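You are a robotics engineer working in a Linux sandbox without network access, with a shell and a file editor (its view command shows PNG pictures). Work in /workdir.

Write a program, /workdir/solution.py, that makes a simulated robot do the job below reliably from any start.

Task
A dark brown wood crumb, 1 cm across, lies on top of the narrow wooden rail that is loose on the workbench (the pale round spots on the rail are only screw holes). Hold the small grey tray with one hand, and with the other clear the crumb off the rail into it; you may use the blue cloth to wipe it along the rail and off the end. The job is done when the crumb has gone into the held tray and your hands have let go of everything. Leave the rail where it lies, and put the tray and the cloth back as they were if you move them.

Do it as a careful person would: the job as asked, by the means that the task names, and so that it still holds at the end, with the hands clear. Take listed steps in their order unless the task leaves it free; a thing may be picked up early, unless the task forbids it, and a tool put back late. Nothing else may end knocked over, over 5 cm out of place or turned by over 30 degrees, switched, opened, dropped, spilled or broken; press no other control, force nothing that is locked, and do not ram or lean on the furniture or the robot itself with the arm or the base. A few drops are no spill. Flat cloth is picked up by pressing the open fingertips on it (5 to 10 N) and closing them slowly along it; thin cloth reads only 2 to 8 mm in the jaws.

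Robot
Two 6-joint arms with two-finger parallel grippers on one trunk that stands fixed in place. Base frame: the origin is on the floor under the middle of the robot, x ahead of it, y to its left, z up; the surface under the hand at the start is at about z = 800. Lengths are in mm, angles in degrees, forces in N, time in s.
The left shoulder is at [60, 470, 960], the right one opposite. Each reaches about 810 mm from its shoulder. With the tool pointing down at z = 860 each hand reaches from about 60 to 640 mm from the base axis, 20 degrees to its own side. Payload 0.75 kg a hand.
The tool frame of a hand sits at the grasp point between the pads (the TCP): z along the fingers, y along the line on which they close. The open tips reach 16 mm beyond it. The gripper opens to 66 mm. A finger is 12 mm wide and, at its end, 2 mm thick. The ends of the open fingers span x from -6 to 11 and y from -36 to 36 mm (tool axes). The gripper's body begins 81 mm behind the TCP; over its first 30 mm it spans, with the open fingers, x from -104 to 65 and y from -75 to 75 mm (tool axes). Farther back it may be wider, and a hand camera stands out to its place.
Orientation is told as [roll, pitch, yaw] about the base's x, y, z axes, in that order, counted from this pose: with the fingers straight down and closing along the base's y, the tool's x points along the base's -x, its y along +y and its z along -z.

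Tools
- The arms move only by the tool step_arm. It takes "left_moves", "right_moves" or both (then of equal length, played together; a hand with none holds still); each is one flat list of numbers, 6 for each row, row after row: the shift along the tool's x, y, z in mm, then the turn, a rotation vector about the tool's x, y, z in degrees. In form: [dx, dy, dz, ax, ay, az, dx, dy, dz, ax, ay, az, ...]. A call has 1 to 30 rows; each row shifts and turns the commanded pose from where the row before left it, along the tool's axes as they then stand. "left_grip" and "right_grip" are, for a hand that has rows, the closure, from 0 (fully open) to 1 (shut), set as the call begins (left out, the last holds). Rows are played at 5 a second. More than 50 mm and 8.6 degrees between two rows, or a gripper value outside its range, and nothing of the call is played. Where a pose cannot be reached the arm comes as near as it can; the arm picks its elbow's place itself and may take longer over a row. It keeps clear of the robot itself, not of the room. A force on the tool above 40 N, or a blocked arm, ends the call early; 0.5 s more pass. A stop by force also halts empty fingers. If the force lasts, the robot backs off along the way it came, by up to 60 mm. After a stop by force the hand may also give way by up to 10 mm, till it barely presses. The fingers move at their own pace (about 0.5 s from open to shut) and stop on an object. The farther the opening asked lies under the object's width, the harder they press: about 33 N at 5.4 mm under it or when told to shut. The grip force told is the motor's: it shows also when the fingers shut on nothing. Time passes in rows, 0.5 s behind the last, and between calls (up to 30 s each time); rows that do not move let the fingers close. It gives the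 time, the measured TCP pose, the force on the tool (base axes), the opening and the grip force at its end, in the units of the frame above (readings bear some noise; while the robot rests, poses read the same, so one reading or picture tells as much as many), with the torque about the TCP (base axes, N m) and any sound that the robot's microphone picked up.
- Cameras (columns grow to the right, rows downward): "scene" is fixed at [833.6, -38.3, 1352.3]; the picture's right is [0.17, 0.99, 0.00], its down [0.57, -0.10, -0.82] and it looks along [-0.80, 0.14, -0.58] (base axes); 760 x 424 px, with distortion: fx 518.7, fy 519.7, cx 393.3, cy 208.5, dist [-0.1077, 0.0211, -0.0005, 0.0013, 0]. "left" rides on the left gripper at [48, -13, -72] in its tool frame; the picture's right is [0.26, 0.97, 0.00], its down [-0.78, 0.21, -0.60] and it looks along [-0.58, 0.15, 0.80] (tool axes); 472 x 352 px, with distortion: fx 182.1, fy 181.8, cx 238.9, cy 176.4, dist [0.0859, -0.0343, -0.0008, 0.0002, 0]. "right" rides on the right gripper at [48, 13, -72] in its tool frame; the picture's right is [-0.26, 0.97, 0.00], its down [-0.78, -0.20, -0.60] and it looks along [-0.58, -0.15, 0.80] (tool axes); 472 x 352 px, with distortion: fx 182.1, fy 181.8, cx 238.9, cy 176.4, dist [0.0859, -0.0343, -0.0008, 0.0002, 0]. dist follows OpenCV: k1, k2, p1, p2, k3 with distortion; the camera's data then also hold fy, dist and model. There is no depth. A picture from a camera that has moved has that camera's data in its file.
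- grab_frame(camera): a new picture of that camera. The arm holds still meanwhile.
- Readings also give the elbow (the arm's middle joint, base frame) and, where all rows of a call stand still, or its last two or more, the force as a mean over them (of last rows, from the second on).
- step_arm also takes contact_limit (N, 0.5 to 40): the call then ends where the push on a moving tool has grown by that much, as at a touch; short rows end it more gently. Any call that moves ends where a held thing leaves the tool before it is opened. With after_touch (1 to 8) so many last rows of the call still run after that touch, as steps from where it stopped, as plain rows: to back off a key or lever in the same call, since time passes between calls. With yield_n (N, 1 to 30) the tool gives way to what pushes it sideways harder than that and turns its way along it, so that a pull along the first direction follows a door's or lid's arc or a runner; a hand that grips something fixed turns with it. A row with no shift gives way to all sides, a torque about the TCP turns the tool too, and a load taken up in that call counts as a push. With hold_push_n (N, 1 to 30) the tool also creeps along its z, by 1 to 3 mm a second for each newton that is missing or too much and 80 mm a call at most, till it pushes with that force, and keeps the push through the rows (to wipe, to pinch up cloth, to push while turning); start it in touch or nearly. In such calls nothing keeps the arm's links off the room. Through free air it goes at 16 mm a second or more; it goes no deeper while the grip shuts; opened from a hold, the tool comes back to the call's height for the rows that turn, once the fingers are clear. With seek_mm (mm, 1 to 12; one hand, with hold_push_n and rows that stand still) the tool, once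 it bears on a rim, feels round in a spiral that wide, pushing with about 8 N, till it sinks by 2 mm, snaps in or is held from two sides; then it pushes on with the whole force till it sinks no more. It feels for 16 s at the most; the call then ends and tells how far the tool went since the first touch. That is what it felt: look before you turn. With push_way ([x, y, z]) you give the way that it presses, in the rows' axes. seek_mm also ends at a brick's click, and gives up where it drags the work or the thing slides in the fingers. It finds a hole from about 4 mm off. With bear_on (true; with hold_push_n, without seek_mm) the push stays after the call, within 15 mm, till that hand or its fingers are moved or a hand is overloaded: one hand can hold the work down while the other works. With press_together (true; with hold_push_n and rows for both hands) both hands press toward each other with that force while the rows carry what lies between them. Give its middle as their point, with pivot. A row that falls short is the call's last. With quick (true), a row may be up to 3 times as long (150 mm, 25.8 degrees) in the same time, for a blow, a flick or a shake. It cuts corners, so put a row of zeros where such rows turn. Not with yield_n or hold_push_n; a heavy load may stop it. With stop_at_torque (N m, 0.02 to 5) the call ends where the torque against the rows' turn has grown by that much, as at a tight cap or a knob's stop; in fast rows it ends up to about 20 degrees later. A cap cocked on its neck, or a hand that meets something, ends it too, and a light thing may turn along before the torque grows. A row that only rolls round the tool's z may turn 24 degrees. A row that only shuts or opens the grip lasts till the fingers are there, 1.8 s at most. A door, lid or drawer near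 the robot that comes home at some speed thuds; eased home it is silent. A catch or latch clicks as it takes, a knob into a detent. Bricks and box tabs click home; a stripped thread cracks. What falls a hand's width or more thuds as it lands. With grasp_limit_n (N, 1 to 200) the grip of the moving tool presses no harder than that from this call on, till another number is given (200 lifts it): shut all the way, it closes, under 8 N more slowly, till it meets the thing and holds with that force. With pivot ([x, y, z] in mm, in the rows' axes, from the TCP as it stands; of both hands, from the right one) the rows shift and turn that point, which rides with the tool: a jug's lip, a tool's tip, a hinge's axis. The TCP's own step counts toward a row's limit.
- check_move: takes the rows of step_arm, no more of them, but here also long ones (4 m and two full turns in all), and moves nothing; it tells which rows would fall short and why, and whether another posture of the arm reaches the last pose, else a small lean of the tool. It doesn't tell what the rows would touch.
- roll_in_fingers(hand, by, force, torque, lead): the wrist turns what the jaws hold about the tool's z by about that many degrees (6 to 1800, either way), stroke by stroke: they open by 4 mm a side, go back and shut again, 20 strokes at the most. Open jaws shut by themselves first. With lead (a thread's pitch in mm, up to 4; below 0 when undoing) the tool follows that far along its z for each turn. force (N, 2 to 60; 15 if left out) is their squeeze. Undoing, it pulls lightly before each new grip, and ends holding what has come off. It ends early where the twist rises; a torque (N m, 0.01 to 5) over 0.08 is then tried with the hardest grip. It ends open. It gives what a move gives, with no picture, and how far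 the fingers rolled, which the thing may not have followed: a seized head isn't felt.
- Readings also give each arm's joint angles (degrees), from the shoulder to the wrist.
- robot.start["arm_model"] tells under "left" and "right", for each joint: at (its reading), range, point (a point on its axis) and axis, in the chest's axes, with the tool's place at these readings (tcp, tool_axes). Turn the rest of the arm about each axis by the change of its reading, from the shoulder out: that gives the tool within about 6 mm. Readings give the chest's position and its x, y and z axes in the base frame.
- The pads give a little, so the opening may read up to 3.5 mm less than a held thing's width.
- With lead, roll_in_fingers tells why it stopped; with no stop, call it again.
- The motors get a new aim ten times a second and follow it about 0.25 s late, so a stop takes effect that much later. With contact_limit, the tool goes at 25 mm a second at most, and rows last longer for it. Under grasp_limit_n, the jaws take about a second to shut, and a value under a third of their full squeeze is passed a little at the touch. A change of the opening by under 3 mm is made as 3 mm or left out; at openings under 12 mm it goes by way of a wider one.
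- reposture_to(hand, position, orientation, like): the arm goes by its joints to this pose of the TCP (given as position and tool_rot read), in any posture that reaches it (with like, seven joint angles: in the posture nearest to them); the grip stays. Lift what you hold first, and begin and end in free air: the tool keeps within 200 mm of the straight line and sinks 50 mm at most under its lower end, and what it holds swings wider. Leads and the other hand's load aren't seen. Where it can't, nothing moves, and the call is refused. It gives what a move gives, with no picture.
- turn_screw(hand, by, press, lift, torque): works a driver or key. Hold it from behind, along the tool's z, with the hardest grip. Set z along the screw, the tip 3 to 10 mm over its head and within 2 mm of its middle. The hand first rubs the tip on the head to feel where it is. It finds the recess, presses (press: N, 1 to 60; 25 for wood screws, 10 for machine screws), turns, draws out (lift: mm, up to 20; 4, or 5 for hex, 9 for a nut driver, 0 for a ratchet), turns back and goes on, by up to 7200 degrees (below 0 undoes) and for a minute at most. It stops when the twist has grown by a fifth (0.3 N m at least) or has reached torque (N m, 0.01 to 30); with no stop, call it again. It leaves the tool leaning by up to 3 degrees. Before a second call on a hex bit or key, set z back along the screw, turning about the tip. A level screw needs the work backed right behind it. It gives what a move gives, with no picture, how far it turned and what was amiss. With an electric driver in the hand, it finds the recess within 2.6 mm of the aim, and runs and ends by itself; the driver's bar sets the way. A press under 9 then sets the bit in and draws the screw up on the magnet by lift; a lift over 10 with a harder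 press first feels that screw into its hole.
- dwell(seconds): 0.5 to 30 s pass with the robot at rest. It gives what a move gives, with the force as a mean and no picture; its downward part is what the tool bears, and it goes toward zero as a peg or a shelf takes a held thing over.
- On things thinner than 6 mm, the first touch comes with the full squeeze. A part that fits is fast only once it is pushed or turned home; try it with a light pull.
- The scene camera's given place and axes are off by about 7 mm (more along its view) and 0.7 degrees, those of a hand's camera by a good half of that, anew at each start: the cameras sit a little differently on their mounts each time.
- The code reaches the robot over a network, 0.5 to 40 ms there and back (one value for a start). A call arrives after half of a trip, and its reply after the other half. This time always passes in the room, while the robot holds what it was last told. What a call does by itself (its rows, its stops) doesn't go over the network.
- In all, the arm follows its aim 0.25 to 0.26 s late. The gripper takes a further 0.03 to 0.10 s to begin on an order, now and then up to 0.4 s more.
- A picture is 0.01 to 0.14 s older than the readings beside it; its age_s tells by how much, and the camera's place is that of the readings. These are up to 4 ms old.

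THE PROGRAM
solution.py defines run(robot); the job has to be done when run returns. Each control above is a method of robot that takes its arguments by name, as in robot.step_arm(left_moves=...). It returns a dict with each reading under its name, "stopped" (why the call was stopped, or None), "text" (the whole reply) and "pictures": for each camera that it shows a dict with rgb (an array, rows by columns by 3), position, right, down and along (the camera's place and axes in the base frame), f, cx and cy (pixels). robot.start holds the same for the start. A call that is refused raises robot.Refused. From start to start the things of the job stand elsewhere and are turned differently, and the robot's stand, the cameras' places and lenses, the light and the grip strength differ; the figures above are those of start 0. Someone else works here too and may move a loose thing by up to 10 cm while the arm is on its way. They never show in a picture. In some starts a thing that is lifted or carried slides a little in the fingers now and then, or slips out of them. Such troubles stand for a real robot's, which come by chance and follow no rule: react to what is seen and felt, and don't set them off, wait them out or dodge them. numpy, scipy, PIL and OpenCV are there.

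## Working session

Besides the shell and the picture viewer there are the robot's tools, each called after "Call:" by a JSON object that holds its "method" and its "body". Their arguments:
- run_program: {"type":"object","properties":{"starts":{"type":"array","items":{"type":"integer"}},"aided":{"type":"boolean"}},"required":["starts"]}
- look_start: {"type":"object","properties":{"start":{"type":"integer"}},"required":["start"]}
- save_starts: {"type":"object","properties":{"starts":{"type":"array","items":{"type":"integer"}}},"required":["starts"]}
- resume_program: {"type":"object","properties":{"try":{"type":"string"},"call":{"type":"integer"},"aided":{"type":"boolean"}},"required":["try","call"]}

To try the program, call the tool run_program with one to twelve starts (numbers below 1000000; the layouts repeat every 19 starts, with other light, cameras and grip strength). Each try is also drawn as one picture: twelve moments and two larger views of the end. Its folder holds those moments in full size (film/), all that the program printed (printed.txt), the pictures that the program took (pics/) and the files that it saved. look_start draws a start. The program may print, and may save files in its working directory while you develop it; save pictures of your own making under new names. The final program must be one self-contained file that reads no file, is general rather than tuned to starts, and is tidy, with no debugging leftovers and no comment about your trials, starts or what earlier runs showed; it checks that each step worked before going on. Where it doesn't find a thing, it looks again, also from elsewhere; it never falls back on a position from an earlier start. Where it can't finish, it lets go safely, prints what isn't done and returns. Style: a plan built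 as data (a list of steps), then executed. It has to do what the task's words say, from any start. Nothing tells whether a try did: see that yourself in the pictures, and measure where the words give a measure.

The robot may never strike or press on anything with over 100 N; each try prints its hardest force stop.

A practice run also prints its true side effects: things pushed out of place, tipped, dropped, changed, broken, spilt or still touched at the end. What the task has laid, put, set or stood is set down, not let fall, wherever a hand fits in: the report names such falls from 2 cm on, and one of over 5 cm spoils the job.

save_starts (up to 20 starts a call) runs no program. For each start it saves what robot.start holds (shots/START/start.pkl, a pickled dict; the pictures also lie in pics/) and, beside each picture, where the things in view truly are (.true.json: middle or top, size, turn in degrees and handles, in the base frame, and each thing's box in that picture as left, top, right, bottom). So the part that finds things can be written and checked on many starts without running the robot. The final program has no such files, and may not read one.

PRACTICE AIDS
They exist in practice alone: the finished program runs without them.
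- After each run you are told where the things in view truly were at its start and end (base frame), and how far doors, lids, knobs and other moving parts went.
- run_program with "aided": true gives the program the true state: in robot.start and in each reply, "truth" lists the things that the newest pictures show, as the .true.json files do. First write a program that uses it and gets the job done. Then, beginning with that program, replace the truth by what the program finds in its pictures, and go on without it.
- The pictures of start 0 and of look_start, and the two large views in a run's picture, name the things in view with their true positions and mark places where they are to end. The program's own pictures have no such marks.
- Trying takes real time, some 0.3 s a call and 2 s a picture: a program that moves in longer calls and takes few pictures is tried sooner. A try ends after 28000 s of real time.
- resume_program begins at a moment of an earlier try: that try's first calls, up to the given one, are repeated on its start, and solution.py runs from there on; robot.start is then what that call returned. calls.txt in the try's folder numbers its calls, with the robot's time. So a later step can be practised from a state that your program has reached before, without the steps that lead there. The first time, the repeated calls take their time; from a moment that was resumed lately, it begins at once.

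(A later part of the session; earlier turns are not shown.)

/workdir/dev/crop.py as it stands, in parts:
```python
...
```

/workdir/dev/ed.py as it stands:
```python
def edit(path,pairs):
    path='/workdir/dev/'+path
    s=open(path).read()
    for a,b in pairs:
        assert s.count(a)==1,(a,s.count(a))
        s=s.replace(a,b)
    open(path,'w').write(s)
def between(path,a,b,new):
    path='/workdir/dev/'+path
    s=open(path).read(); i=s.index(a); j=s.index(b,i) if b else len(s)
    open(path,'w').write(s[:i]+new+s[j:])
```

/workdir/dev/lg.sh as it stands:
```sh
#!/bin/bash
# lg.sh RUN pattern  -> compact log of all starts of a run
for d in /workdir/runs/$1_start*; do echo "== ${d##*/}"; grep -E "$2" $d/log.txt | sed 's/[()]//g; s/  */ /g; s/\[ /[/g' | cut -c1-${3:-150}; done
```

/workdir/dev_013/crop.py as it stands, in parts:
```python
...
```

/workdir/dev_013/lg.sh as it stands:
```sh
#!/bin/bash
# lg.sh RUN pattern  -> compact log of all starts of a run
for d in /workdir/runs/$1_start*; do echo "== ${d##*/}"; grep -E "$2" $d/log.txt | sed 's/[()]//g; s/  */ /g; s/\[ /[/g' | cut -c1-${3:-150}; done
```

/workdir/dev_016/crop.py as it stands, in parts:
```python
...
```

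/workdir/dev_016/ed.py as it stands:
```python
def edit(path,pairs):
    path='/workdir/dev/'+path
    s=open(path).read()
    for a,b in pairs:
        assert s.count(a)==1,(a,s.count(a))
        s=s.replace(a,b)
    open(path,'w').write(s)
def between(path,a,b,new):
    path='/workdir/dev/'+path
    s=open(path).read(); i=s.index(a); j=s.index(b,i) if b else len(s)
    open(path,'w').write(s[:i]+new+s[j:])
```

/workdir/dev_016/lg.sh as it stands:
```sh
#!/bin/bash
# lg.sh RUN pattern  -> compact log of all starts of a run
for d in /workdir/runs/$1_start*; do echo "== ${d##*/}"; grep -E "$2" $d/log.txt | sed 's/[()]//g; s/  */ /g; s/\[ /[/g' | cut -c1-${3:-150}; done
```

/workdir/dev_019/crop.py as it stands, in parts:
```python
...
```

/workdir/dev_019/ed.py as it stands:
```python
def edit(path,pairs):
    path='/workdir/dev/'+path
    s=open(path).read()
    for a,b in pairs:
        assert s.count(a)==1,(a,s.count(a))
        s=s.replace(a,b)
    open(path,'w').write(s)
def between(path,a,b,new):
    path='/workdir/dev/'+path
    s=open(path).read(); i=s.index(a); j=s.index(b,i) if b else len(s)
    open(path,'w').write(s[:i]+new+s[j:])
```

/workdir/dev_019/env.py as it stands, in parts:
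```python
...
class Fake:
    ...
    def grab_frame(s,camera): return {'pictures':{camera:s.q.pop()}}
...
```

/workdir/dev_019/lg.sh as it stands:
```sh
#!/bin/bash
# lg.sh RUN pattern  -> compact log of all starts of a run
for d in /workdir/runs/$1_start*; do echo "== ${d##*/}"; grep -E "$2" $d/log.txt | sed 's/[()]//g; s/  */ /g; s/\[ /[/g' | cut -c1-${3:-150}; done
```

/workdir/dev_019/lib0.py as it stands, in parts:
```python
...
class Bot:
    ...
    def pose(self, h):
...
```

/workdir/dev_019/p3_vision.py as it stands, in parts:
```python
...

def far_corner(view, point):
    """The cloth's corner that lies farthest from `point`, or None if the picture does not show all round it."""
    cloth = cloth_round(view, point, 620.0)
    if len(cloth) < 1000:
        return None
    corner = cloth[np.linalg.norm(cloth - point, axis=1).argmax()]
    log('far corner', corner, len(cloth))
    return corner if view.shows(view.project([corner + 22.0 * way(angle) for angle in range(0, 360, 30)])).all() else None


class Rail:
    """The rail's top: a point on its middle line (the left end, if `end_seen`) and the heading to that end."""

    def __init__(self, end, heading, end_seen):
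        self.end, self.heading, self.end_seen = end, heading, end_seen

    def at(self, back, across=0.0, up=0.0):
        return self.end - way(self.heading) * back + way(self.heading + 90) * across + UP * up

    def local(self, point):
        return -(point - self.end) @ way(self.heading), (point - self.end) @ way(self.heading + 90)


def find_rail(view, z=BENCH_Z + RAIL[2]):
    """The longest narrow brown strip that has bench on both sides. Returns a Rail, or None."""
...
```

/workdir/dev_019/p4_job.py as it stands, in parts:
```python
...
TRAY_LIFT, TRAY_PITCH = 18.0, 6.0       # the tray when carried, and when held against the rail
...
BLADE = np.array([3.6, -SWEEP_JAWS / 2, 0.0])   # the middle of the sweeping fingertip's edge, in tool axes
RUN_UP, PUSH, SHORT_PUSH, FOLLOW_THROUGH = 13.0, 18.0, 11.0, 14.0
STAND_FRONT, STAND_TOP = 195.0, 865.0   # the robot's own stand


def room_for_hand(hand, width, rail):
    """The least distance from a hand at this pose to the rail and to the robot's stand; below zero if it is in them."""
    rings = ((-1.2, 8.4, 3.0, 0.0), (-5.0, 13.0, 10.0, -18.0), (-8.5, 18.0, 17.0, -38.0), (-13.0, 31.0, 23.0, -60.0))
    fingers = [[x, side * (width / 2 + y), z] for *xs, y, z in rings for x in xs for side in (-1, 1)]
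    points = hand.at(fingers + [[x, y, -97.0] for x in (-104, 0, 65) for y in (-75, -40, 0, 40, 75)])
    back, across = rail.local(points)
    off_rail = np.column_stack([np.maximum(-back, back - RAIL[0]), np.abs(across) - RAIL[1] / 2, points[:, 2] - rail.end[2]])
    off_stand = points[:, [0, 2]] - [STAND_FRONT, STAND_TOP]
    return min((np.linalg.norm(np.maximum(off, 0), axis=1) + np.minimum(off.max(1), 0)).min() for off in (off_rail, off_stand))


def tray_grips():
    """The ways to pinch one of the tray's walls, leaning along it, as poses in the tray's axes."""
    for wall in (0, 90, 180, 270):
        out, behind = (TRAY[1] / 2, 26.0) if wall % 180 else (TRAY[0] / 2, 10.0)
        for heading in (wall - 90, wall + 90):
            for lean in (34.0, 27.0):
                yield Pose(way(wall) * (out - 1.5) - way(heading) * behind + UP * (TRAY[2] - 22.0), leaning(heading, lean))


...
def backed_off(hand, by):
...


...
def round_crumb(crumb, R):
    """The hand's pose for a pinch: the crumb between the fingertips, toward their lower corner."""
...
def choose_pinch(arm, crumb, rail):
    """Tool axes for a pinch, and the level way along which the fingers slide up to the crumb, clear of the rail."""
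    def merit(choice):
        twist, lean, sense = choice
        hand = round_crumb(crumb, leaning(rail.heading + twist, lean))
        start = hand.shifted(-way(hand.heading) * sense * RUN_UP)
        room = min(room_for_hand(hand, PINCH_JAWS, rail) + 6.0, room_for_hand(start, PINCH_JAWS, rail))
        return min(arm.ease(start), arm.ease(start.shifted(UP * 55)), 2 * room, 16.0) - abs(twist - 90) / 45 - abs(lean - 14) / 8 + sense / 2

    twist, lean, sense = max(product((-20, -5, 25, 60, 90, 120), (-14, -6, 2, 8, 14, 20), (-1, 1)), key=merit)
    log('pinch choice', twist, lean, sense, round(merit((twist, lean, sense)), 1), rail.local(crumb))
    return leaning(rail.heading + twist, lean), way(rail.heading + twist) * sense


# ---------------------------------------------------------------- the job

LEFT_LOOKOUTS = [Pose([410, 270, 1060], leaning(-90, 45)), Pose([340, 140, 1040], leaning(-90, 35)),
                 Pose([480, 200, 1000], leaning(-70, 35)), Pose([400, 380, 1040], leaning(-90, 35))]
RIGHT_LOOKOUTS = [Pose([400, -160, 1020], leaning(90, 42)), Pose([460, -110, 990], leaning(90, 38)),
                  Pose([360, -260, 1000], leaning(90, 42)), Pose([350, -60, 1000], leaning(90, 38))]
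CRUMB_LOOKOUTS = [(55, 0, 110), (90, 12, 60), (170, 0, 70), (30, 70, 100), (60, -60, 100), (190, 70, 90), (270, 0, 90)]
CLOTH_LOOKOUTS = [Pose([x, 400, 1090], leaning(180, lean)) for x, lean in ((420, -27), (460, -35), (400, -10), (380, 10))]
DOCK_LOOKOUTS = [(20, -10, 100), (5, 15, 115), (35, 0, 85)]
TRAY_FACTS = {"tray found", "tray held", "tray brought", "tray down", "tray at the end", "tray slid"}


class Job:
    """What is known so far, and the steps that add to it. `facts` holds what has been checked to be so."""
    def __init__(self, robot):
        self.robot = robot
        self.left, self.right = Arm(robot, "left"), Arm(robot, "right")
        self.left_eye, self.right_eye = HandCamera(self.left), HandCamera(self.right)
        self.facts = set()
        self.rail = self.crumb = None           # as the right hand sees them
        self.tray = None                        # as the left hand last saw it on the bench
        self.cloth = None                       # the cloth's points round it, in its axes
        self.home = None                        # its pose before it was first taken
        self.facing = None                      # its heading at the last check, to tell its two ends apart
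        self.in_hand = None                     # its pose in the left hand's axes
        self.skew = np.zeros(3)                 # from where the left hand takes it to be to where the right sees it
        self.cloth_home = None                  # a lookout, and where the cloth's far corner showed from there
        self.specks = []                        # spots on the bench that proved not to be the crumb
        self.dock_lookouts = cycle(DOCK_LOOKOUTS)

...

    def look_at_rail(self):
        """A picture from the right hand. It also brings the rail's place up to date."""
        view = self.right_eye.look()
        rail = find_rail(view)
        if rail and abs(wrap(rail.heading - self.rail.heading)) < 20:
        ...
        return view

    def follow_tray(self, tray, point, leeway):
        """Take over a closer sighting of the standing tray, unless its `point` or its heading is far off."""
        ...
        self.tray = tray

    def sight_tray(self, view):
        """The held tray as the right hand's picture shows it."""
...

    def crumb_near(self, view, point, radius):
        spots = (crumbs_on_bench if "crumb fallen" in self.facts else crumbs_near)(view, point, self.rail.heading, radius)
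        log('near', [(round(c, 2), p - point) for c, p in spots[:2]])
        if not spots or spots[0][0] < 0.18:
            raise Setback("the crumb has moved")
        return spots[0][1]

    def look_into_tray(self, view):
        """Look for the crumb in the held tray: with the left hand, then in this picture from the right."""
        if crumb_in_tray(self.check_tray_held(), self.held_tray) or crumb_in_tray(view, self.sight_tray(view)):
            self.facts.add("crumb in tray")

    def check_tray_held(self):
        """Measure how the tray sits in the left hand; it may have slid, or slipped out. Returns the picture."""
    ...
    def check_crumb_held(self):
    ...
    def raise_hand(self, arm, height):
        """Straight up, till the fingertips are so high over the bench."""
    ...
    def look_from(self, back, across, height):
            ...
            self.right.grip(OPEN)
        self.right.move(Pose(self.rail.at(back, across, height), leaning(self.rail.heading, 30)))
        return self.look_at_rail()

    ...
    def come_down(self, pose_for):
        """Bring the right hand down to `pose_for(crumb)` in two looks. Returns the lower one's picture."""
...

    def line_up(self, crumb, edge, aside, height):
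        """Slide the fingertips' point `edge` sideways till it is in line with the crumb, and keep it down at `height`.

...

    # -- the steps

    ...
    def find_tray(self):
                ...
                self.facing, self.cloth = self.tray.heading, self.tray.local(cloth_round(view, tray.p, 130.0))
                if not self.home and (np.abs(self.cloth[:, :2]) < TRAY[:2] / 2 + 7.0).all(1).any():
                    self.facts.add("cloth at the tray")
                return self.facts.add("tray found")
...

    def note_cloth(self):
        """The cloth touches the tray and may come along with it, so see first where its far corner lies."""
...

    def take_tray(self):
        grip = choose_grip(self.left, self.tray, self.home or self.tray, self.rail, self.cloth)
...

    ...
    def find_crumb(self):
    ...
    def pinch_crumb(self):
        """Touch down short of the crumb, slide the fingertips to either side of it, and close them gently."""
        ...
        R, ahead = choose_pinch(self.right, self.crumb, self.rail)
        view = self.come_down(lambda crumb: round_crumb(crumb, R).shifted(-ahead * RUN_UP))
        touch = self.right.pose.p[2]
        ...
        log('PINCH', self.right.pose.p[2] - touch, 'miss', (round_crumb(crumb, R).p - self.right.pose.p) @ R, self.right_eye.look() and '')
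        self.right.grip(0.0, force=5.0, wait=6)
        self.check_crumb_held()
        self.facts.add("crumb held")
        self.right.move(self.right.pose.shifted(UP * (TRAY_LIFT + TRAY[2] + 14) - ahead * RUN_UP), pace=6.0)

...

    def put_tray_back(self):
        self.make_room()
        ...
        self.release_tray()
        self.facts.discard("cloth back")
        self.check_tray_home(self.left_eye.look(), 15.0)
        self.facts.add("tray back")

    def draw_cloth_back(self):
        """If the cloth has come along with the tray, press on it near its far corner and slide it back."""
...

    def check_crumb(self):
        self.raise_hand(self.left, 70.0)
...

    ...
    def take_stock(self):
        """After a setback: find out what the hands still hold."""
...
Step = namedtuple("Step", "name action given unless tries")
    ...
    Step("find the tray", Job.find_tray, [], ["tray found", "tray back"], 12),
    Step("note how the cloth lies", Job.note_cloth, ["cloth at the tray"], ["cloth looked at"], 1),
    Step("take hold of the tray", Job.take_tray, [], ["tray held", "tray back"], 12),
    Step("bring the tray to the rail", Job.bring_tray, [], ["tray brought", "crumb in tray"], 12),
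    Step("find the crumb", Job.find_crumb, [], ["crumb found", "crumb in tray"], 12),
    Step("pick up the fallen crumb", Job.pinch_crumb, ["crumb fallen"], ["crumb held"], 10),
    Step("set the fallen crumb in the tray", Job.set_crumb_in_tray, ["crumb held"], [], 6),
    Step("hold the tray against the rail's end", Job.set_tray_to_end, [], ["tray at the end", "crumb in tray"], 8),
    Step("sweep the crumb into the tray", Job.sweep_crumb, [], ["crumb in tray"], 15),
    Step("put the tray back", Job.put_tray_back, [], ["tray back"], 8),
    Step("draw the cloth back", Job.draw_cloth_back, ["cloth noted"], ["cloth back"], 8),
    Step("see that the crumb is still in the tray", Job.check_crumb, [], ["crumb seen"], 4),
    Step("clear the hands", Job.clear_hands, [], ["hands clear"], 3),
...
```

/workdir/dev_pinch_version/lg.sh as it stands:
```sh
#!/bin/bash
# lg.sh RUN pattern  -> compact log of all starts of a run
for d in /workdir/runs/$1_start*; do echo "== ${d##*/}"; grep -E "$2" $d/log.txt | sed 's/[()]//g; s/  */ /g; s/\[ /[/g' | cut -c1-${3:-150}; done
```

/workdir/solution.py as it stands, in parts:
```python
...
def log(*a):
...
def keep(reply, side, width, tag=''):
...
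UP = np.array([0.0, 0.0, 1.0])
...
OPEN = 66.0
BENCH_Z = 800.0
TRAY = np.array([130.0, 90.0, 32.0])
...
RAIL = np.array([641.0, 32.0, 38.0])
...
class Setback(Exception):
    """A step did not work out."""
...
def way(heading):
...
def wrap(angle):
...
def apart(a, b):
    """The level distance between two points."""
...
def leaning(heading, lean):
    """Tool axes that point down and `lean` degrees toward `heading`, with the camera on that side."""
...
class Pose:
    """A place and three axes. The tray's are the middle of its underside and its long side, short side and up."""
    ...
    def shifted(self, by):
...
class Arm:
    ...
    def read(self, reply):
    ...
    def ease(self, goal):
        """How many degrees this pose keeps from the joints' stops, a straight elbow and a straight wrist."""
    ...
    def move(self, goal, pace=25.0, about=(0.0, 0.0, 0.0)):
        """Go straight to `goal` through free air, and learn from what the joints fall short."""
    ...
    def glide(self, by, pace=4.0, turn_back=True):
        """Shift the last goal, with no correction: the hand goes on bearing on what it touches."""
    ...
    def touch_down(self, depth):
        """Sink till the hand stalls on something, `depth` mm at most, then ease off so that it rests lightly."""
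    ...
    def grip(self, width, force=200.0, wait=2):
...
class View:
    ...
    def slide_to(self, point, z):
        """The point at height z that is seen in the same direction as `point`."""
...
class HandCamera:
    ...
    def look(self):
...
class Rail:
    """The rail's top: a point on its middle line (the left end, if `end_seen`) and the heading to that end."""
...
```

```bash
cd /workdir; python3 - <<'E'
exec(open('dev/ed.py').read())
between('p3_vision.py','def far_corner','class Rail','')
between('p4_job.py','def room_for_hand','def tray_grips','''def hand_points(hand, width):
    """Points on the fingers and on the front of the gripper's body."""
    rings = ((-1.2, 8.4, 3.0, 0.0), (-5.0, 13.0, 10.0, -18.0), (-8.5, 18.0, 17.0, -38.0), (-13.0, 31.0, 23.0, -60.0))
    fingers = [[x, side * (width / 2 + y), z] for *xs, y, z in rings for x in xs for side in (-1, 1)]
    return hand.at(fingers + [[x, y, -97.0] for x in (-104, 0, 65) for y in (-75, -40, 0, 40, 75)])


def least_room(off):
    """The least distance to a box, from how far each point lies outside it on each axis; below zero if one is in it."""
    return (np.linalg.norm(np.maximum(off, 0), axis=1) + np.minimum(off.max(1), 0)).min()


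def room_for_hand(hand, width, rail):
    """The least distance from a hand at this pose to the rail and to the robot's stand."""
    points = hand_points(hand, width)
    back, across = rail.local(points)
    off_rail = np.column_stack([np.maximum(-back, back - RAIL[0]), np.abs(across) - RAIL[1] / 2, points[:, 2] - rail.end[2]])
    return min(least_room(off_rail), least_room(points[:, [0, 2]] - [STAND_FRONT, STAND_TOP]))


def room_between(one, other):
    """The least distance from either hand to the other's body."""
    return min(least_room(np.abs(a.local(hand_points(b, 0.0)) - [-19.5, 0.0, -147.0]) - [84.5, 75.0, 50.0])
               for a, b in ((one, other), (other, one)))


''')
edit('p4_job.py',[
('''    """Tool axes for a pinch, and the level way along which the fingers slide up to the crumb, clear of the rail."""
''','''    """Tool axes for a pinch, and the level way along which the fingers slide up to the crumb, clear of the rail."""
    if crumb[2] > rail.end[2]:
        return leaning(rail.heading, PINCH_LEAN), way(rail.heading)

'''),
("abs(lean - 14) / 8","abs(lean - PINCH_LEAN) / 8"),
("RUN_UP, PUSH, SHORT_PUSH","PINCH_LEAN = 8.0\nRUN_UP, PUSH, SHORT_PUSH"),
('''    return leaning(rail.heading + twist, lean), way(rail.heading + twist) * sense
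''','''    return leaning(rail.heading + twist, lean), way(rail.heading + twist) * sense


def choose_drop(arm, mouth, other_hand, rail):
    """Tool axes with which to reach into the held tray from its mouth, clear of the hand that holds it."""
    def merit(choice):
        twist, lean = choice
        hand = Pose(mouth.at(DROP), leaning(mouth.heading + 180 + twist, lean))
        return min(arm.ease(hand), room_for_hand(hand, OPEN, rail), room_between(hand, other_hand), 30.0) - abs(twist) / 10 - lean / 8

    twist, lean = max(product((-45, -30, -15, 0, 15, 30, 45), (24, 29, 34)), key=merit)
    log('drop choice', twist, lean, round(merit((twist, lean)), 1))
    return leaning(mouth.heading + 180 + twist, lean)
'''),
("STAND_FRONT, STAND_TOP =","DROP = np.array([-32.0, 0.0, -22.0])    # where a pinched crumb is let go, in the axes of the tray's mouth\nSTAND_FRONT, STAND_TOP ="),
('''CLOTH_LOOKOUTS = [Pose([x, 400, 1090], leaning(180, lean)) for x, lean in ((420, -27), (460, -35), (400, -10), (380, 10))]
''',''),
('''        self.cloth_home = None                  # a lookout, and where the cloth's far corner showed from there
''',''),
('''< TRAY[:2] / 2 + 7.0).all(1).any():
                    self.facts.add("cloth at the tray")''','''< TRAY[:2] / 2 + 5.5).all(1).any():
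                    self.facts.add("tray caught")'''),
('''        self.facts.discard("cloth back")
''',''),
('''    Step("note how the cloth lies", Job.note_cloth, ["cloth at the tray"], ["cloth looked at"], 1),
''',''),
('''    Step("draw the cloth back", Job.draw_cloth_back, ["cloth noted"], ["cloth back"], 8),
''',''),
('''[], ["tray brought", "crumb in tray"], 12),''','''[], ["tray brought", "tray caught", "crumb in tray"], 12),'''),
('''    Step("set the fallen crumb in the tray", Job.set_crumb_in_tray, ["crumb held"], [], 6),
''','''    Step("pick the crumb off the rail", Job.pinch_crumb, ["tray caught", "crumb found"], ["crumb held"], 10),
    Step("set the crumb in the tray", Job.set_crumb_in_tray, ["crumb held"], [], 8),
'''),
])
between('p4_job.py','    def note_cloth','    def take_tray','')
between('p4_job.py','    def draw_cloth_back','    def check_crumb(self)','')
between('p4_job.py','''        self.right.move(self.right.pose.shifted(UP * (TRAY_LIFT + TRAY[2] + 14)''','    def put_tray_back','''        self.right.move(self.right.pose.shifted(UP * 12), pace=3.0)

    def set_crumb_in_tray(self):
        """Carry the crumb low to the tray's mouth, look, and reach in. The rail and the tray's rim are passed over."""
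        mouth = (self.held_tray @ self.mouth).shifted(self.skew)
        R = choose_drop(self.right, mouth, self.left.pose, self.rail)
        height = BENCH_Z + TRAY_LIFT + TRAY[2] + 14.0
        self.right.move(Pose(np.r_[self.right.pose.p[:2], height], self.right.pose.R), pace=6.0)
        self.right.move(Pose(np.r_[(mouth.p - way(Pose(mouth.p, R).heading) * 22.0)[:2], height + 8.0], R), pace=12.0)
        mouth = self.sight_tray(self.right_eye.look()) @ self.mouth
        self.check_tray_held()
        for up in (34.0, 0.0):
            self.check_crumb_held()
            self.right.move(Pose(mouth.at(DROP) + UP * up, R), pace=6.0)
        self.right.grip(15.0)
        self.facts -= {"crumb found", "crumb fallen", "crumb held"}
        self.right.move(backed_off(self.right.pose, 60).shifted(UP * 15), pace=8.0)
        self.look_into_tray(self.right_eye.look())

''')
E
cat > dev/t_pinch3.py <<'E'

# ---- dev harness: repeated pinches
def crumb_state(job, tag):
    r = job.robot.grab_frame(camera='right'); keep(r, 'right', job.right.width, tag)
    t = [t for t in r.get('truth') or [] if t['name'] == 'bung chip']
    return (t[0]['centre'], t[0]['yaw'], t[0]['tilt']) if t else None

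def run(robot):
    global PINCH_LEAN
    job = Job(robot); A = job.right
    job.left.move(Pose([330, 330, 1060], leaning(-90, 10)))
    job.find_rail()
    seed = int(abs(robot.start['right_position'][0]) * 10)
    for trial in range(TRIALS):
        PINCH_LEAN = LEANS[(trial + seed) % len(LEANS)]
        stage = 'find'
        try:
            job.facts = set()
            job.find_crumb()
            fallen = "crumb fallen" in job.facts
            stage = 'pinch'; s0 = crumb_state(job, 'before')
            job.pinch_crumb()
            s1 = crumb_state(job, 'lifted'); w1 = A.width
            stage = 'carry'; p0 = A.pose
            A.move(Pose(np.r_[p0.p[:2], 864], p0.R), pace=6.0)
            A.move(Pose([340, 70, 872], leaning(60, 29)), pace=12.0)
            s2 = crumb_state(job, 'far'); robot.dwell(seconds=4)
            stage = 'back'
            goal = job.rail.at(50 + 25 * (trial % 3), 0, 0)
            R = leaning(job.rail.heading, PINCH_LEAN)
            A.move(Pose(goal + UP * 30, R), pace=12.0)
            v = job.look_at_rail(); goal = job.rail.at(50 + 25 * (trial % 3), 0, 0)
            A.move(Pose(goal + UP * 14, R), pace=6.0)
            s3 = crumb_state(job, 'back'); w3 = A.width
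            stage = 'down'
            A.touch_down(36.0); A.grip(16.0); A.move(A.pose.shifted(UP * 25), pace=6.0)
            log('RES ok lean', PINCH_LEAN, 'bench' if fallen else 'rail', s0, s1, w1, s2 and s2[1:], s3 and s3[1:], w3)
        except (Setback, robot.Refused) as e:
            log('RES FAIL lean', PINCH_LEAN, stage, e, crumb_state(job, 'fail'))
            job.take_stock()
    job.raise_hand(A, 150)
TRIALS, LEANS = 6, (0.0, 8.0, 16.0)
E
cat dev/p[0-4]*.py dev/t_pinch3.py > solution.py; python3 -m py_compile solution.py
```

```text
(no output)
```

Call:
{"method": "run_program", "body": {"starts": [15,17,5,11], "aided": true}}

```text
start 15: the program ran to its end; ended at 142 s after 156 calls; force stops 0; side effects: none; picture: runs/020_start15/film.png
truly, at the start (base frame, mm): screw tray middle [328.0, 136.0, 816.0], turned -102.0 degrees; bung chip middle [420.0, -80.0, 840.0], turned 90.0 degrees; microfibre cloth middle [449.0, 350.0, 803.0], its own corners [[637.0, 206.0, 804.0], [593.0, 527.0, 803.0], [272.0, 488.0, 804.0], [318.0, 170.0, 807.0]], 100% lying open; aft toe rail middle [420.0, -350.0, 819.0], turned 90.0 degrees; flat pry bar middle [625.0, -181.0, 812.0], turned 90.0 degrees; spare pack release button middle [473.0, -440.0, 825.0], slid to -0.0 (shut 0.0, open 4.0); toe rail screw middle [688.0, 12.0, 807.0], turned 90.0 degrees; toe rail screw middle [688.0, 243.0, 807.0], turned 90.0 degrees; battery pack middle [530.0, -440.0, 822.0], turned 180.0 degrees
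truly, at the end (base frame, mm): screw tray middle [328.0, 136.0, 816.0], turned -102.0 degrees; bung chip middle [485.0, -178.0, 803.0], turned -108.0 degrees; flat pry bar middle [625.0, -181.0, 812.0], turned 90.0 degrees; aft toe rail middle [419.0, -350.0, 819.0], turned 90.0 degrees; spare pack release button middle [473.0, -440.0, 825.0], slid to -0.0 (shut 0.0, open 4.0); microfibre cloth middle [449.0, 350.0, 803.0], its own corners [[637.0, 206.0, 804.0], [593.0, 527.0, 803.0], [272.0, 488.0, 804.0], [318.0, 170.0, 807.0]], 100% lying open; battery pack middle [530.0, -440.0, 822.0], turned 180.0 degrees; toe rail screw middle [688.0, 12.0, 807.0], turned 90.0 degrees; forward toe rail middle [688.0, -402.0, 819.0], turned 90.0 degrees; long screwdriver middle [745.0, -31.0, 813.0], turned -92.0 degrees; rubber mallet middle [795.0, -440.0, 825.0], turned 93.0 degrees; battery charger middle [560.0, -585.0, 824.0], turned 90.0 degrees; safety glasses middle [909.0, -222.0, 1003.0], turned 22.0 degrees
truly, parts that move: spare pack release button slides from 0 (shut) to 4 (open) mm: -0 at the start, -0 to -0 on the way, -0 at the end

start 17: the program ran to its end; ended at 176 s after 172 calls; force stops 0; side effects: none; picture: runs/020_start17/film.png
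truly, at the start (base frame, mm): screw tray middle [323.0, 132.0, 816.0], turned 24.0 degrees; bung chip middle [420.0, -80.0, 840.0], turned 90.0 degrees; aft toe rail middle [420.0, -350.0, 819.0], turned 90.0 degrees; flat pry bar middle [625.0, -181.0, 812.0], turned 90.0 degrees; microfibre cloth middle [449.0, 350.0, 803.0], its own corners [[636.0, 206.0, 804.0], [593.0, 527.0, 803.0], [272.0, 489.0, 804.0], [316.0, 172.0, 807.0]], 100% lying open; toe rail screw middle [688.0, 12.0, 807.0], turned 90.0 degrees; battery pack middle [530.0, -440.0, 822.0], turned 180.0 degrees
truly, at the end (base frame, mm): screw tray middle [323.0, 132.0, 816.0], turned 24.0 degrees; bung chip middle [603.0, -32.0, 802.0], turned -23.0 degrees; aft toe rail middle [420.0, -349.0, 819.0], turned 90.0 degrees; spare pack release button middle [473.0, -440.0, 825.0], slid to -0.0 (shut 0.0, open 4.0); battery pack middle [530.0, -440.0, 822.0], turned 180.0 degrees; flat pry bar middle [625.0, -181.0, 812.0], turned 90.0 degrees; microfibre cloth middle [449.0, 350.0, 803.0], its own corners [[636.0, 206.0, 804.0], [593.0, 527.0, 803.0], [272.0, 489.0, 804.0], [316.0, 172.0, 807.0]], 100% lying open; forward toe rail middle [688.0, -402.0, 819.0], turned 90.0 degrees; battery charger middle [560.0, -585.0, 824.0], turned 90.0 degrees; rubber mallet middle [795.0, -440.0, 825.0], turned 93.0 degrees; toe rail screw middle [688.0, 12.0, 807.0], turned 90.0 degrees
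truly, parts that move: spare pack release button slides from 0 (shut) to 4 (open) mm: -0 at the start, -0 to -0 on the way, -0 at the end

start 5: the program ran to its end; ended at 152 s after 178 calls; force stops 0; side effects: bung chip is still touched; picture: runs/020_start5/film.png
truly, at the start (base frame, mm): screw tray middle [312.0, 17.0, 816.0], turned 24.0 degrees; bung chip middle [420.0, -30.0, 840.0], turned 90.0 degrees; aft toe rail middle [420.0, -300.0, 819.0], turned 90.0 degrees; microfibre cloth middle [449.0, 401.0, 803.0], its own corners [[636.0, 256.0, 804.0], [593.0, 577.0, 803.0], [273.0, 540.0, 804.0], [315.0, 220.0, 803.0]], 100% lying open; flat pry bar middle [625.0, -131.0, 812.0], turned 90.0 degrees; battery pack middle [530.0, -390.0, 822.0], turned 180.0 degrees; toe rail screw middle [688.0, 293.0, 807.0], turned 90.0 degrees; long screwdriver middle [745.0, 19.0, 813.0], turned -92.0 degrees
truly, at the end (base frame, mm): screw tray middle [312.0, 17.0, 816.0], turned 24.0 degrees; bung chip middle [424.0, -26.0, 950.0], turned 91.0 degrees; flat pry bar middle [625.0, -131.0, 812.0], turned 90.0 degrees; aft toe rail middle [420.0, -298.0, 819.0], turned 90.0 degrees; microfibre cloth middle [449.0, 401.0, 803.0], its own corners [[636.0, 256.0, 804.0], [593.0, 577.0, 803.0], [273.0, 540.0, 804.0], [315.0, 220.0, 803.0]], 100% lying open; toe rail screw middle [688.0, 62.0, 807.0], turned 90.0 degrees; long screwdriver middle [745.0, 19.0, 813.0], turned -92.0 degrees; spare pack release button middle [473.0, -390.0, 825.0], slid to -0.0 (shut 0.0, open 4.0); battery pack middle [530.0, -390.0, 822.0], turned 180.0 degrees; forward toe rail middle [688.0, -352.0, 819.0], turned 90.0 degrees; toe rail screw middle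 [688.0, 293.0, 807.0], turned 90.0 degrees
truly, parts that move: spare pack release button slides from 0 (shut) to 4 (open) mm: -0 at the start, -0 to -0 on the way, -0 at the end

start 11: the program ran to its end; ended at 56 s after 57 calls; force stops 0; side effects: none; picture: runs/020_start11/film.png
truly, at the start (base frame, mm): screw tray middle [309.0, 93.0, 816.0], turned -43.0 degrees; bung chip middle [420.0, -30.0, 840.0], turned 90.0 degrees; aft toe rail middle [420.0, -300.0, 819.0], turned 90.0 degrees; flat pry bar middle [625.0, -131.0, 812.0], turned 90.0 degrees; microfibre cloth middle [449.0, 401.0, 803.0], its own corners [[636.0, 256.0, 804.0], [593.0, 577.0, 803.0], [273.0, 540.0, 804.0], [315.0, 220.0, 803.0]], 100% lying open; spare pack release button middle [473.0, -390.0, 825.0], slid to -0.0 (shut 0.0, open 4.0); battery pack middle [530.0, -390.0, 822.0], turned 180.0 degrees; toe rail screw middle [688.0, 62.0, 807.0], turned 90.0 degrees
truly, at the end (base frame, mm): screw tray middle [309.0, 93.0, 816.0], turned -43.0 degrees; bung chip middle [420.0, -30.0, 840.0], turned 90.0 degrees; battery charger middle [560.0, -535.0, 824.0], turned 90.0 degrees; spare pack release button middle [473.0, -390.0, 825.0], slid to -0.0 (shut 0.0, open 4.0); battery charger cord middle [558.0, -657.0, 811.0]; microfibre cloth middle [449.0, 401.0, 803.0], its own corners [[636.0, 256.0, 804.0], [593.0, 577.0, 803.0], [273.0, 540.0, 804.0], [315.0, 220.0, 803.0]], 100% lying open; battery pack middle [530.0, -390.0, 822.0], turned 180.0 degrees; aft toe rail middle [420.0, -300.0, 819.0], turned 90.0 degrees
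truly, parts that move: spare pack release button slides from 0 (shut) to 4 (open) mm: -0 at the start, -0 to -0 on the way, -0 at the end
```

```bash
cd /workdir; dev/lg.sh 020 'RES|STOP|PINCH' 220 | sed 's/\.0,/,/g; s/\.0\]/]/g'
```

```text
== 020_start11
RES FAIL lean 16.0 pinch the crumb has moved [420, -30, 840], 90, 0
RES FAIL lean 0.0 pinch the crumb is not where it was seen [420, -30, 840], 90, 0
STOP right stopped in row 30 right hand: the arm was blocked; the commanded pose is now the measured one
RES FAIL lean 8.0 find the right hand was stopped on its way [420, -30, 840], 90, 0
STOP right stopped in row 3 right hand: the arm was blocked forearm on something outside; the commanded pose is now the measured one
RES FAIL lean 16.0 find the right hand was stopped on its way [420, -30, 840], 90, 0
STOP right stopped in row 2 right hand: the arm was blocked forearm on something outside; the commanded pose is now the measured one
RES FAIL lean 0.0 find the right hand was stopped on its way [420, -30, 840], 90, 0
STOP right stopped in row 2 right hand: the arm was blocked forearm on something outside; the commanded pose is now the measured one
RES FAIL lean 8.0 find the right hand was stopped on its way [420, -30, 840], 90, 0
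== 020_start15
PINCH -9.640676944400184e-05 miss [0.9 4.3 1.4] 
RES FAIL lean 8.0 pinch the crumb is not in the fingers [421, -78, 840], 91, 0
RES FAIL lean 16.0 pinch the crumb has moved [421, -78, 840], 91, 0
RES FAIL lean 0.0 pinch the crumb has moved [421, -78, 840], 91, 0
PINCH -0.011804060067674982 miss [1.2 0.4 1.5] 
RES FAIL lean 8.0 carry the right hand does not reach [340. 70. 872.] [420, -79, 867], 87, 1
RES FAIL lean 16.0 pinch the crumb has moved [484, -179, 803], -113, 91
PINCH 3.2960039806820305 miss [-1.3 -1.4 4.6] 
RES FAIL lean 0.0 pinch the crumb is not in the fingers [485, -178, 803], -108, 91
== 020_start17
PINCH 0.09978067907661625 miss [-1. -0.9 1.4] 
RES FAIL lean 0.0 carry the right hand does not reach [340. 70. 872.] [420, -79, 866], 87, 4
PINCH 0.09232366401374748 miss [-0.5 -1.5 1.3] 
RES FAIL lean 8.0 carry the right hand does not reach [340. 70. 872.] [472, -71, 864], 114, 91
PINCH 0.16643438251526277 miss [0.5 -1.3 1.6] 
RES FAIL lean 16.0 carry the right hand does not reach [340. 70. 872.] [471, -71, 864], 115, 90
PINCH 0.9027978966635146 miss [-0.2 0.4 2.2] 
RES FAIL lean 0.0 carry the right hand does not reach [340. 70. 872.] [463, -75, 864], 79, 1
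PINCH 2.3999999999998636 miss [-0. 1.4 3.7] 
RES FAIL lean 8.0 pinch the crumb is not in the fingers [603, -32, 802], -23, 96
RES FAIL lean 16.0 find the crumb is not to be seen [603, -32, 802], -23, 96
== 020_start5
RES FAIL lean 8.0 pinch the crumb has moved [420, -30, 840], 90, 0
RES FAIL lean 16.0 pinch the crumb has moved [420, -30, 840], 90, 0
PINCH -0.00021932270499291917 miss [-0.8 -2.6 1.3] 
RES FAIL lean 0.0 carry the right hand does not reach [340. 70. 872.] [422, -29, 867], 88, 5
PINCH 0.47516236936417044 miss [0.4 1. 1.8] 
RES FAIL lean 8.0 carry the right hand does not reach [340. 70. 872.] [423, -28, 869], 89, 9
RES FAIL lean 16.0 pinch the crumb has moved [422, -28, 840], 65, 0
PINCH -0.0004386450759739091 miss [0.6 -1.4 1.3] 
RES FAIL lean 0.0 carry the right hand does not reach [340. 70. 872.] [424, -26, 866], 91, 12
```

```bash
cd /workdir; sed 's/[()]//g; s/  */ /g; s/\[ /[/g' runs/020_start11/log.txt | grep -v '^glide' | cut -c1-170 | sed -n 8,52p; cd runs; python3 ../dev/crop.py /tmp/a.png 3 1 0 0 472 352 1.3 020_start11/v00{5,6,7,9}_right.pkl 020_start11/v01{1,3}_right.pkl
```

```text
LOOK 3 right tray [309, 93, 816] -43 0 chip [420, -30, 840] 90 0
rail [422.8, 17.5, 838. ], 92.2, True
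spots [0.28, [48.7, 0.5], 0.08, [166.9, -14.1], 0.07, [83.7, 8.3]] []
LOOK 4 right before tray [309, 93, 816] -43 0 chip [420, -30, 840] 90 0
grip right 19.0 -> 19.5
move right [424.7 -45.9 893. ] err [1.7 0.4 0.8] q [45. 36. 66. 13. 67. 129.] off [0.1 0.1 -0.4 -0.3 0. 0.5]
LOOK 5 right tray [309, 93, 816] -43 0 chip [420, -30, 840] 90 0
rail [419.8, 19. , 838. ], 94.0, True
spots [0.31, [48.6, 0.5], 0.28, [94. , -1.5], 0.14, [121. , 5.3]] []
move right [423.2 -44.2 856. ] err [1.7 1.7 3.5] q [45. 39. 69. 13. 62. 128.] off [0. -0. 0.2 -0.1 -0.3 0.3]
LOOK 6 right tray [309, 93, 816] -43 0 chip [420, -30, 840] 90 0
near [0.33, [-1.9, 1.4, -0. ], 0.14, [10.1, -6.5, 0. ]]
LOOK 7 right tray [309, 93, 816] -43 0 chip [420, -30, 840] 90 0
near [0.2, [8.9, -8.2, -0. ], 0.17, [-1.2, 0.6, 0. ]]
line up 7.2 0.0
LOOK 8 right tray [309, 93, 816] -43 0 chip [420, -30, 840] 90 0
near [0.37, [1.8, 0. , 0. ]]
line up 7.1 -0.0
LOOK 9 right tray [309, 93, 816] -43 0 chip [420, -30, 840] 90 0
near [0.18, [-8. , -6.2, -0. ], 0.03, [1.9, -10. , -0. ]]
LOOK 10 right fail tray [309, 93, 816] -43 0 chip [420, -30, 840] 90 0
RES FAIL lean 16.0 pinch the crumb has moved [420.0, -30.0, 840.0], 90.0, 0
move right [429.6 -38.9 875. ] err [0.6 0.4 1. ] q [45. 39. 66. 14. 65. 128.] off [0.1 0. 0.2 -0.2 -0.3 0.3]
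grip right 66.0 -> 65.3
move right [421.7 -34.5 948. ] err [0.2 0.4 1.1] q [42. 29. 72. 26. 62. 119.] off [0. 0.1 0.2 0. -0.1 -0. ]
LOOK 11 right tray [309, 93, 816] -43 0 chip [420, -30, 840] 90 0
rail [423. , 17.9, 838. ], 92.1, True
spots [0.29, [48.9, 0.3], 0.08, [202.1, 7.3], 0.06, [83.6, 8.4]] []
LOOK 12 right before tray [309, 93, 816] -43 0 chip [420, -30, 840] 90 0
grip right 19.0 -> 19.5
move right [425.1 -47.5 893. ] err [-1. 0.3 -3.2] q [49. 47. 46. 0. 87. 137.] off [0. -0. 0.1 -0.2 -0.1 0.3]
LOOK 13 right tray [309, 93, 816] -43 0 chip [420, -30, 840] 90 0
rail [301.2, -571.5, 838. ], 78.4, True
spots [0.08, [7.1, -10.8], 0.03, [124.1, 5. ]] [0.36, [340.9, 20.9, 802.5], 0.36, [248.7, -18.8, 802.5], 0.36, [249.1, -44.3, 802.5]]
LOOK 14 right fail tray [309, 93, 816] -43 0 chip [420, -30, 840] 90 0
RES FAIL lean 0.0 pinch the crumb is not where it was seen [420.0, -30.0, 840.0], 90.0, 0
grip right 66.0 -> 65.7
STOP right stopped in row 30 right hand: the arm was blocked; the commanded pose is now the measured one
LOOK 15 right fail tray [309, 93, 816] -43 0 chip [420, -30, 840] 90 0
RES FAIL lean 8.0 find the right hand was stopped on its way [420.0, -30.0, 840.0], 90.0, 0
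STOP right stopped in row 3 right hand: the arm was blocked forearm on something outside; the commanded pose is now the measured one
LOOK 16 right fail tray [309, 93, 816] -43 0 chip [420, -30, 840] 90 0
RES FAIL lean 16.0 find the right hand was stopped on its way [420.0, -30.0, 840.0], 90.0, 0
STOP right stopped in row 2 right hand: the arm was blocked forearm on something outside; the commanded pose is now the measured one
LOOK 17 right fail tray [309, 93, 816] -43 0 chip [420, -30, 840] 90 0
```

View /tmp/a.png

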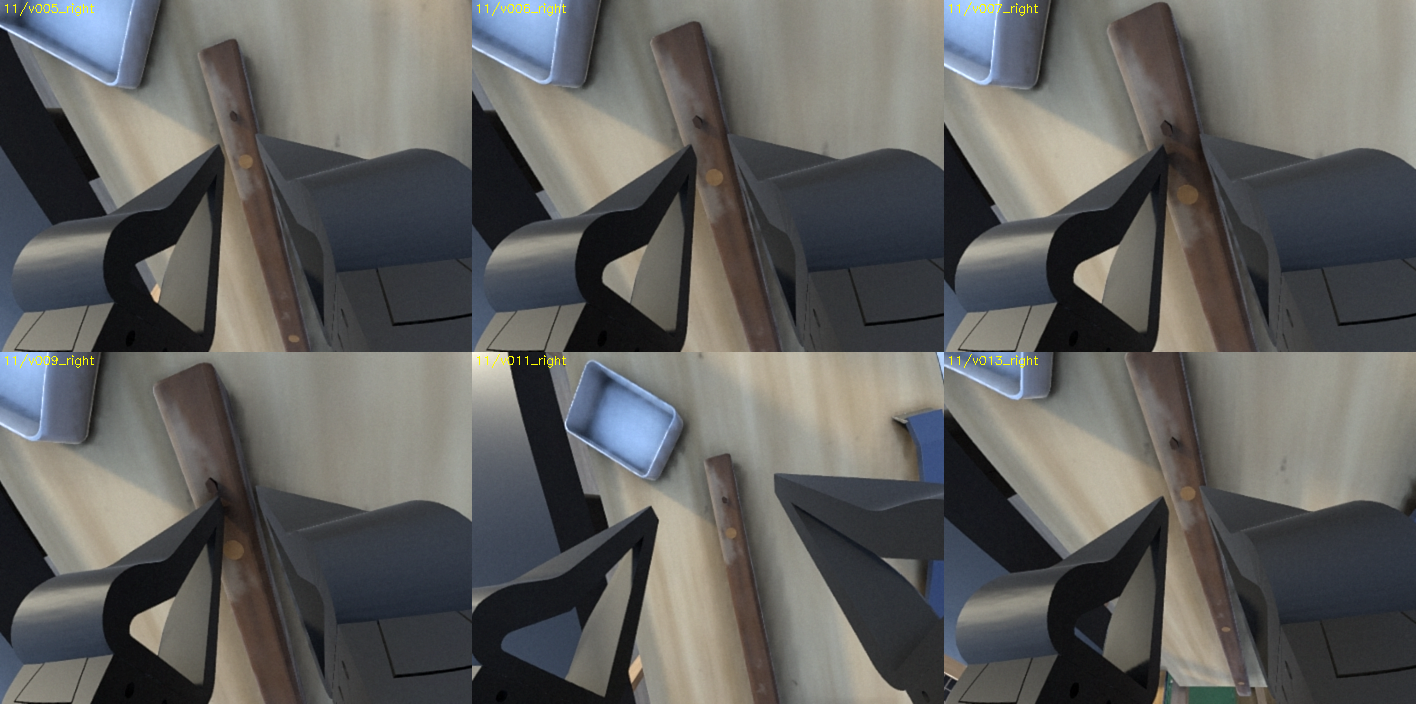

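```bash
cd /workdir
python3 - <<'E'
exec(open('dev/ed.py').read())
between('p4_job.py','    def look_at_rail','    def follow_tray','''    def look_at_rail(self, leeway=25.0):
        """A picture from the right hand. It also brings the rail's place up to date, if that is within `leeway`."""
        view = self.right_eye.look()
        rail = find_rail(view)
        log('rail', rail and (rail.end, round(rail.heading, 1), rail.end_seen))
        if rail and not rail.end_seen:
            rail = Rail(rail.at(rail.local(self.rail.end)[0]), rail.heading, True)
        if rail and apart(rail.end, self.rail.end) < leeway and abs(wrap(rail.heading - self.rail.heading)) < 5 + leeway / 5:
            self.rail = rail
        return view

''')
between('p4_job.py','    def crumb_near','    def look_into_tray','''    def crumb_near(self, view, point, radius):
        """The crumb in a close picture. The fingers cast shadows there, so a spot counts more the nearer it is."""
        spots = (crumbs_on_bench if "crumb fallen" in self.facts else crumbs_near)(view, point, self.rail.heading, radius)
        log('near', [(round(c, 2), p - point) for c, p in spots[:2]])
        spots = [(contrast - 0.12 * apart(spot, point) / radius, spot) for contrast, spot in spots]
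        merit, spot = max(spots, key=lambda spot: spot[0], default=(0.0, None))
        if merit < 0.11:
            raise Setback("the crumb has moved")
        return spot

''')
between('p4_job.py','    def line_up','    # -- the steps','''    def slide(self, edge, point, ways, height):
        """Slide the fingertips' point `edge` up to `point`, along the level `ways` only, and keep it down at `height`."""
        for _ in range(5):
            tip = self.right.pose.at(edge)
            miss, lift = sum(along * ((point - tip) @ along) for along in ways), max(tip[2] - height - 0.3, 0.0)
            log('slide', miss, '%.1f' % (tip[2] - height))
            if np.linalg.norm(miss) < 1.2 and lift < 0.6:
                break
            self.right.glide(miss * 0.85 - UP * lift)

    def line_up(self, crumb, edge, aside, height):
        """Bring `edge` in line with the crumb. Returns the crumb's place, which is looked at anew after a longer slide."""
        for _ in range(3):
            miss = (crumb - self.right.pose.at(edge)) @ aside
            self.slide(edge, crumb, [aside], height)
            if abs(miss) < 4.0:
                break
            crumb = self.crumb_near(self.right_eye.look(), crumb, 9.0)
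        return crumb

''')
between('p4_job.py','''        view = self.come_down(lambda crumb: round_crumb''','''        self.right.grip(0.0, force=5.0''','''        view = self.come_down(lambda crumb: round_crumb(crumb, R).shifted(-ahead * SLIDE_IN))
        touch = self.right.pose.p[2]
        crumb = self.crumb_near(self.right_eye.look(), view.slide_to(self.crumb, touch + 1.2), 11.0)
        crumb = self.line_up(crumb, np.zeros(3), R[:, 1], touch)
        self.facts.add("crumb touched")
        self.slide(np.zeros(3), round_crumb(crumb, R).p, [ahead, R[:, 1]], touch)
        log('PINCH %.1f' % (self.right.pose.p[2] - touch), 'miss', (round_crumb(crumb, R).p - self.right.pose.p) @ R, self.right_eye.look() and '')
''')
edit('p4_job.py',[
("PINCH_LEAN = 8.0\n","PINCH_LEAN, SLIDE_IN = 8.0, 19.0\n"),
("start = hand.shifted(-way(hand.heading) * sense * RUN_UP)","start = hand.shifted(-way(hand.heading) * sense * SLIDE_IN)"),
('''leaning(self.rail.heading, 30)))
        return self.look_at_rail()''','''leaning(self.rail.heading, 30)))
        return self.look_at_rail(120.0)'''),
])
edit('t_pinch3.py',[("Pose([340, 70, 872], leaning(60, 29))","Pose([360, 60, 875], leaning(105, 29))")])
E
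cat dev/p[0-4]*.py dev/t_pinch3.py > solution.py; python3 -m py_compile solution.py
```

```text
(no output)
```

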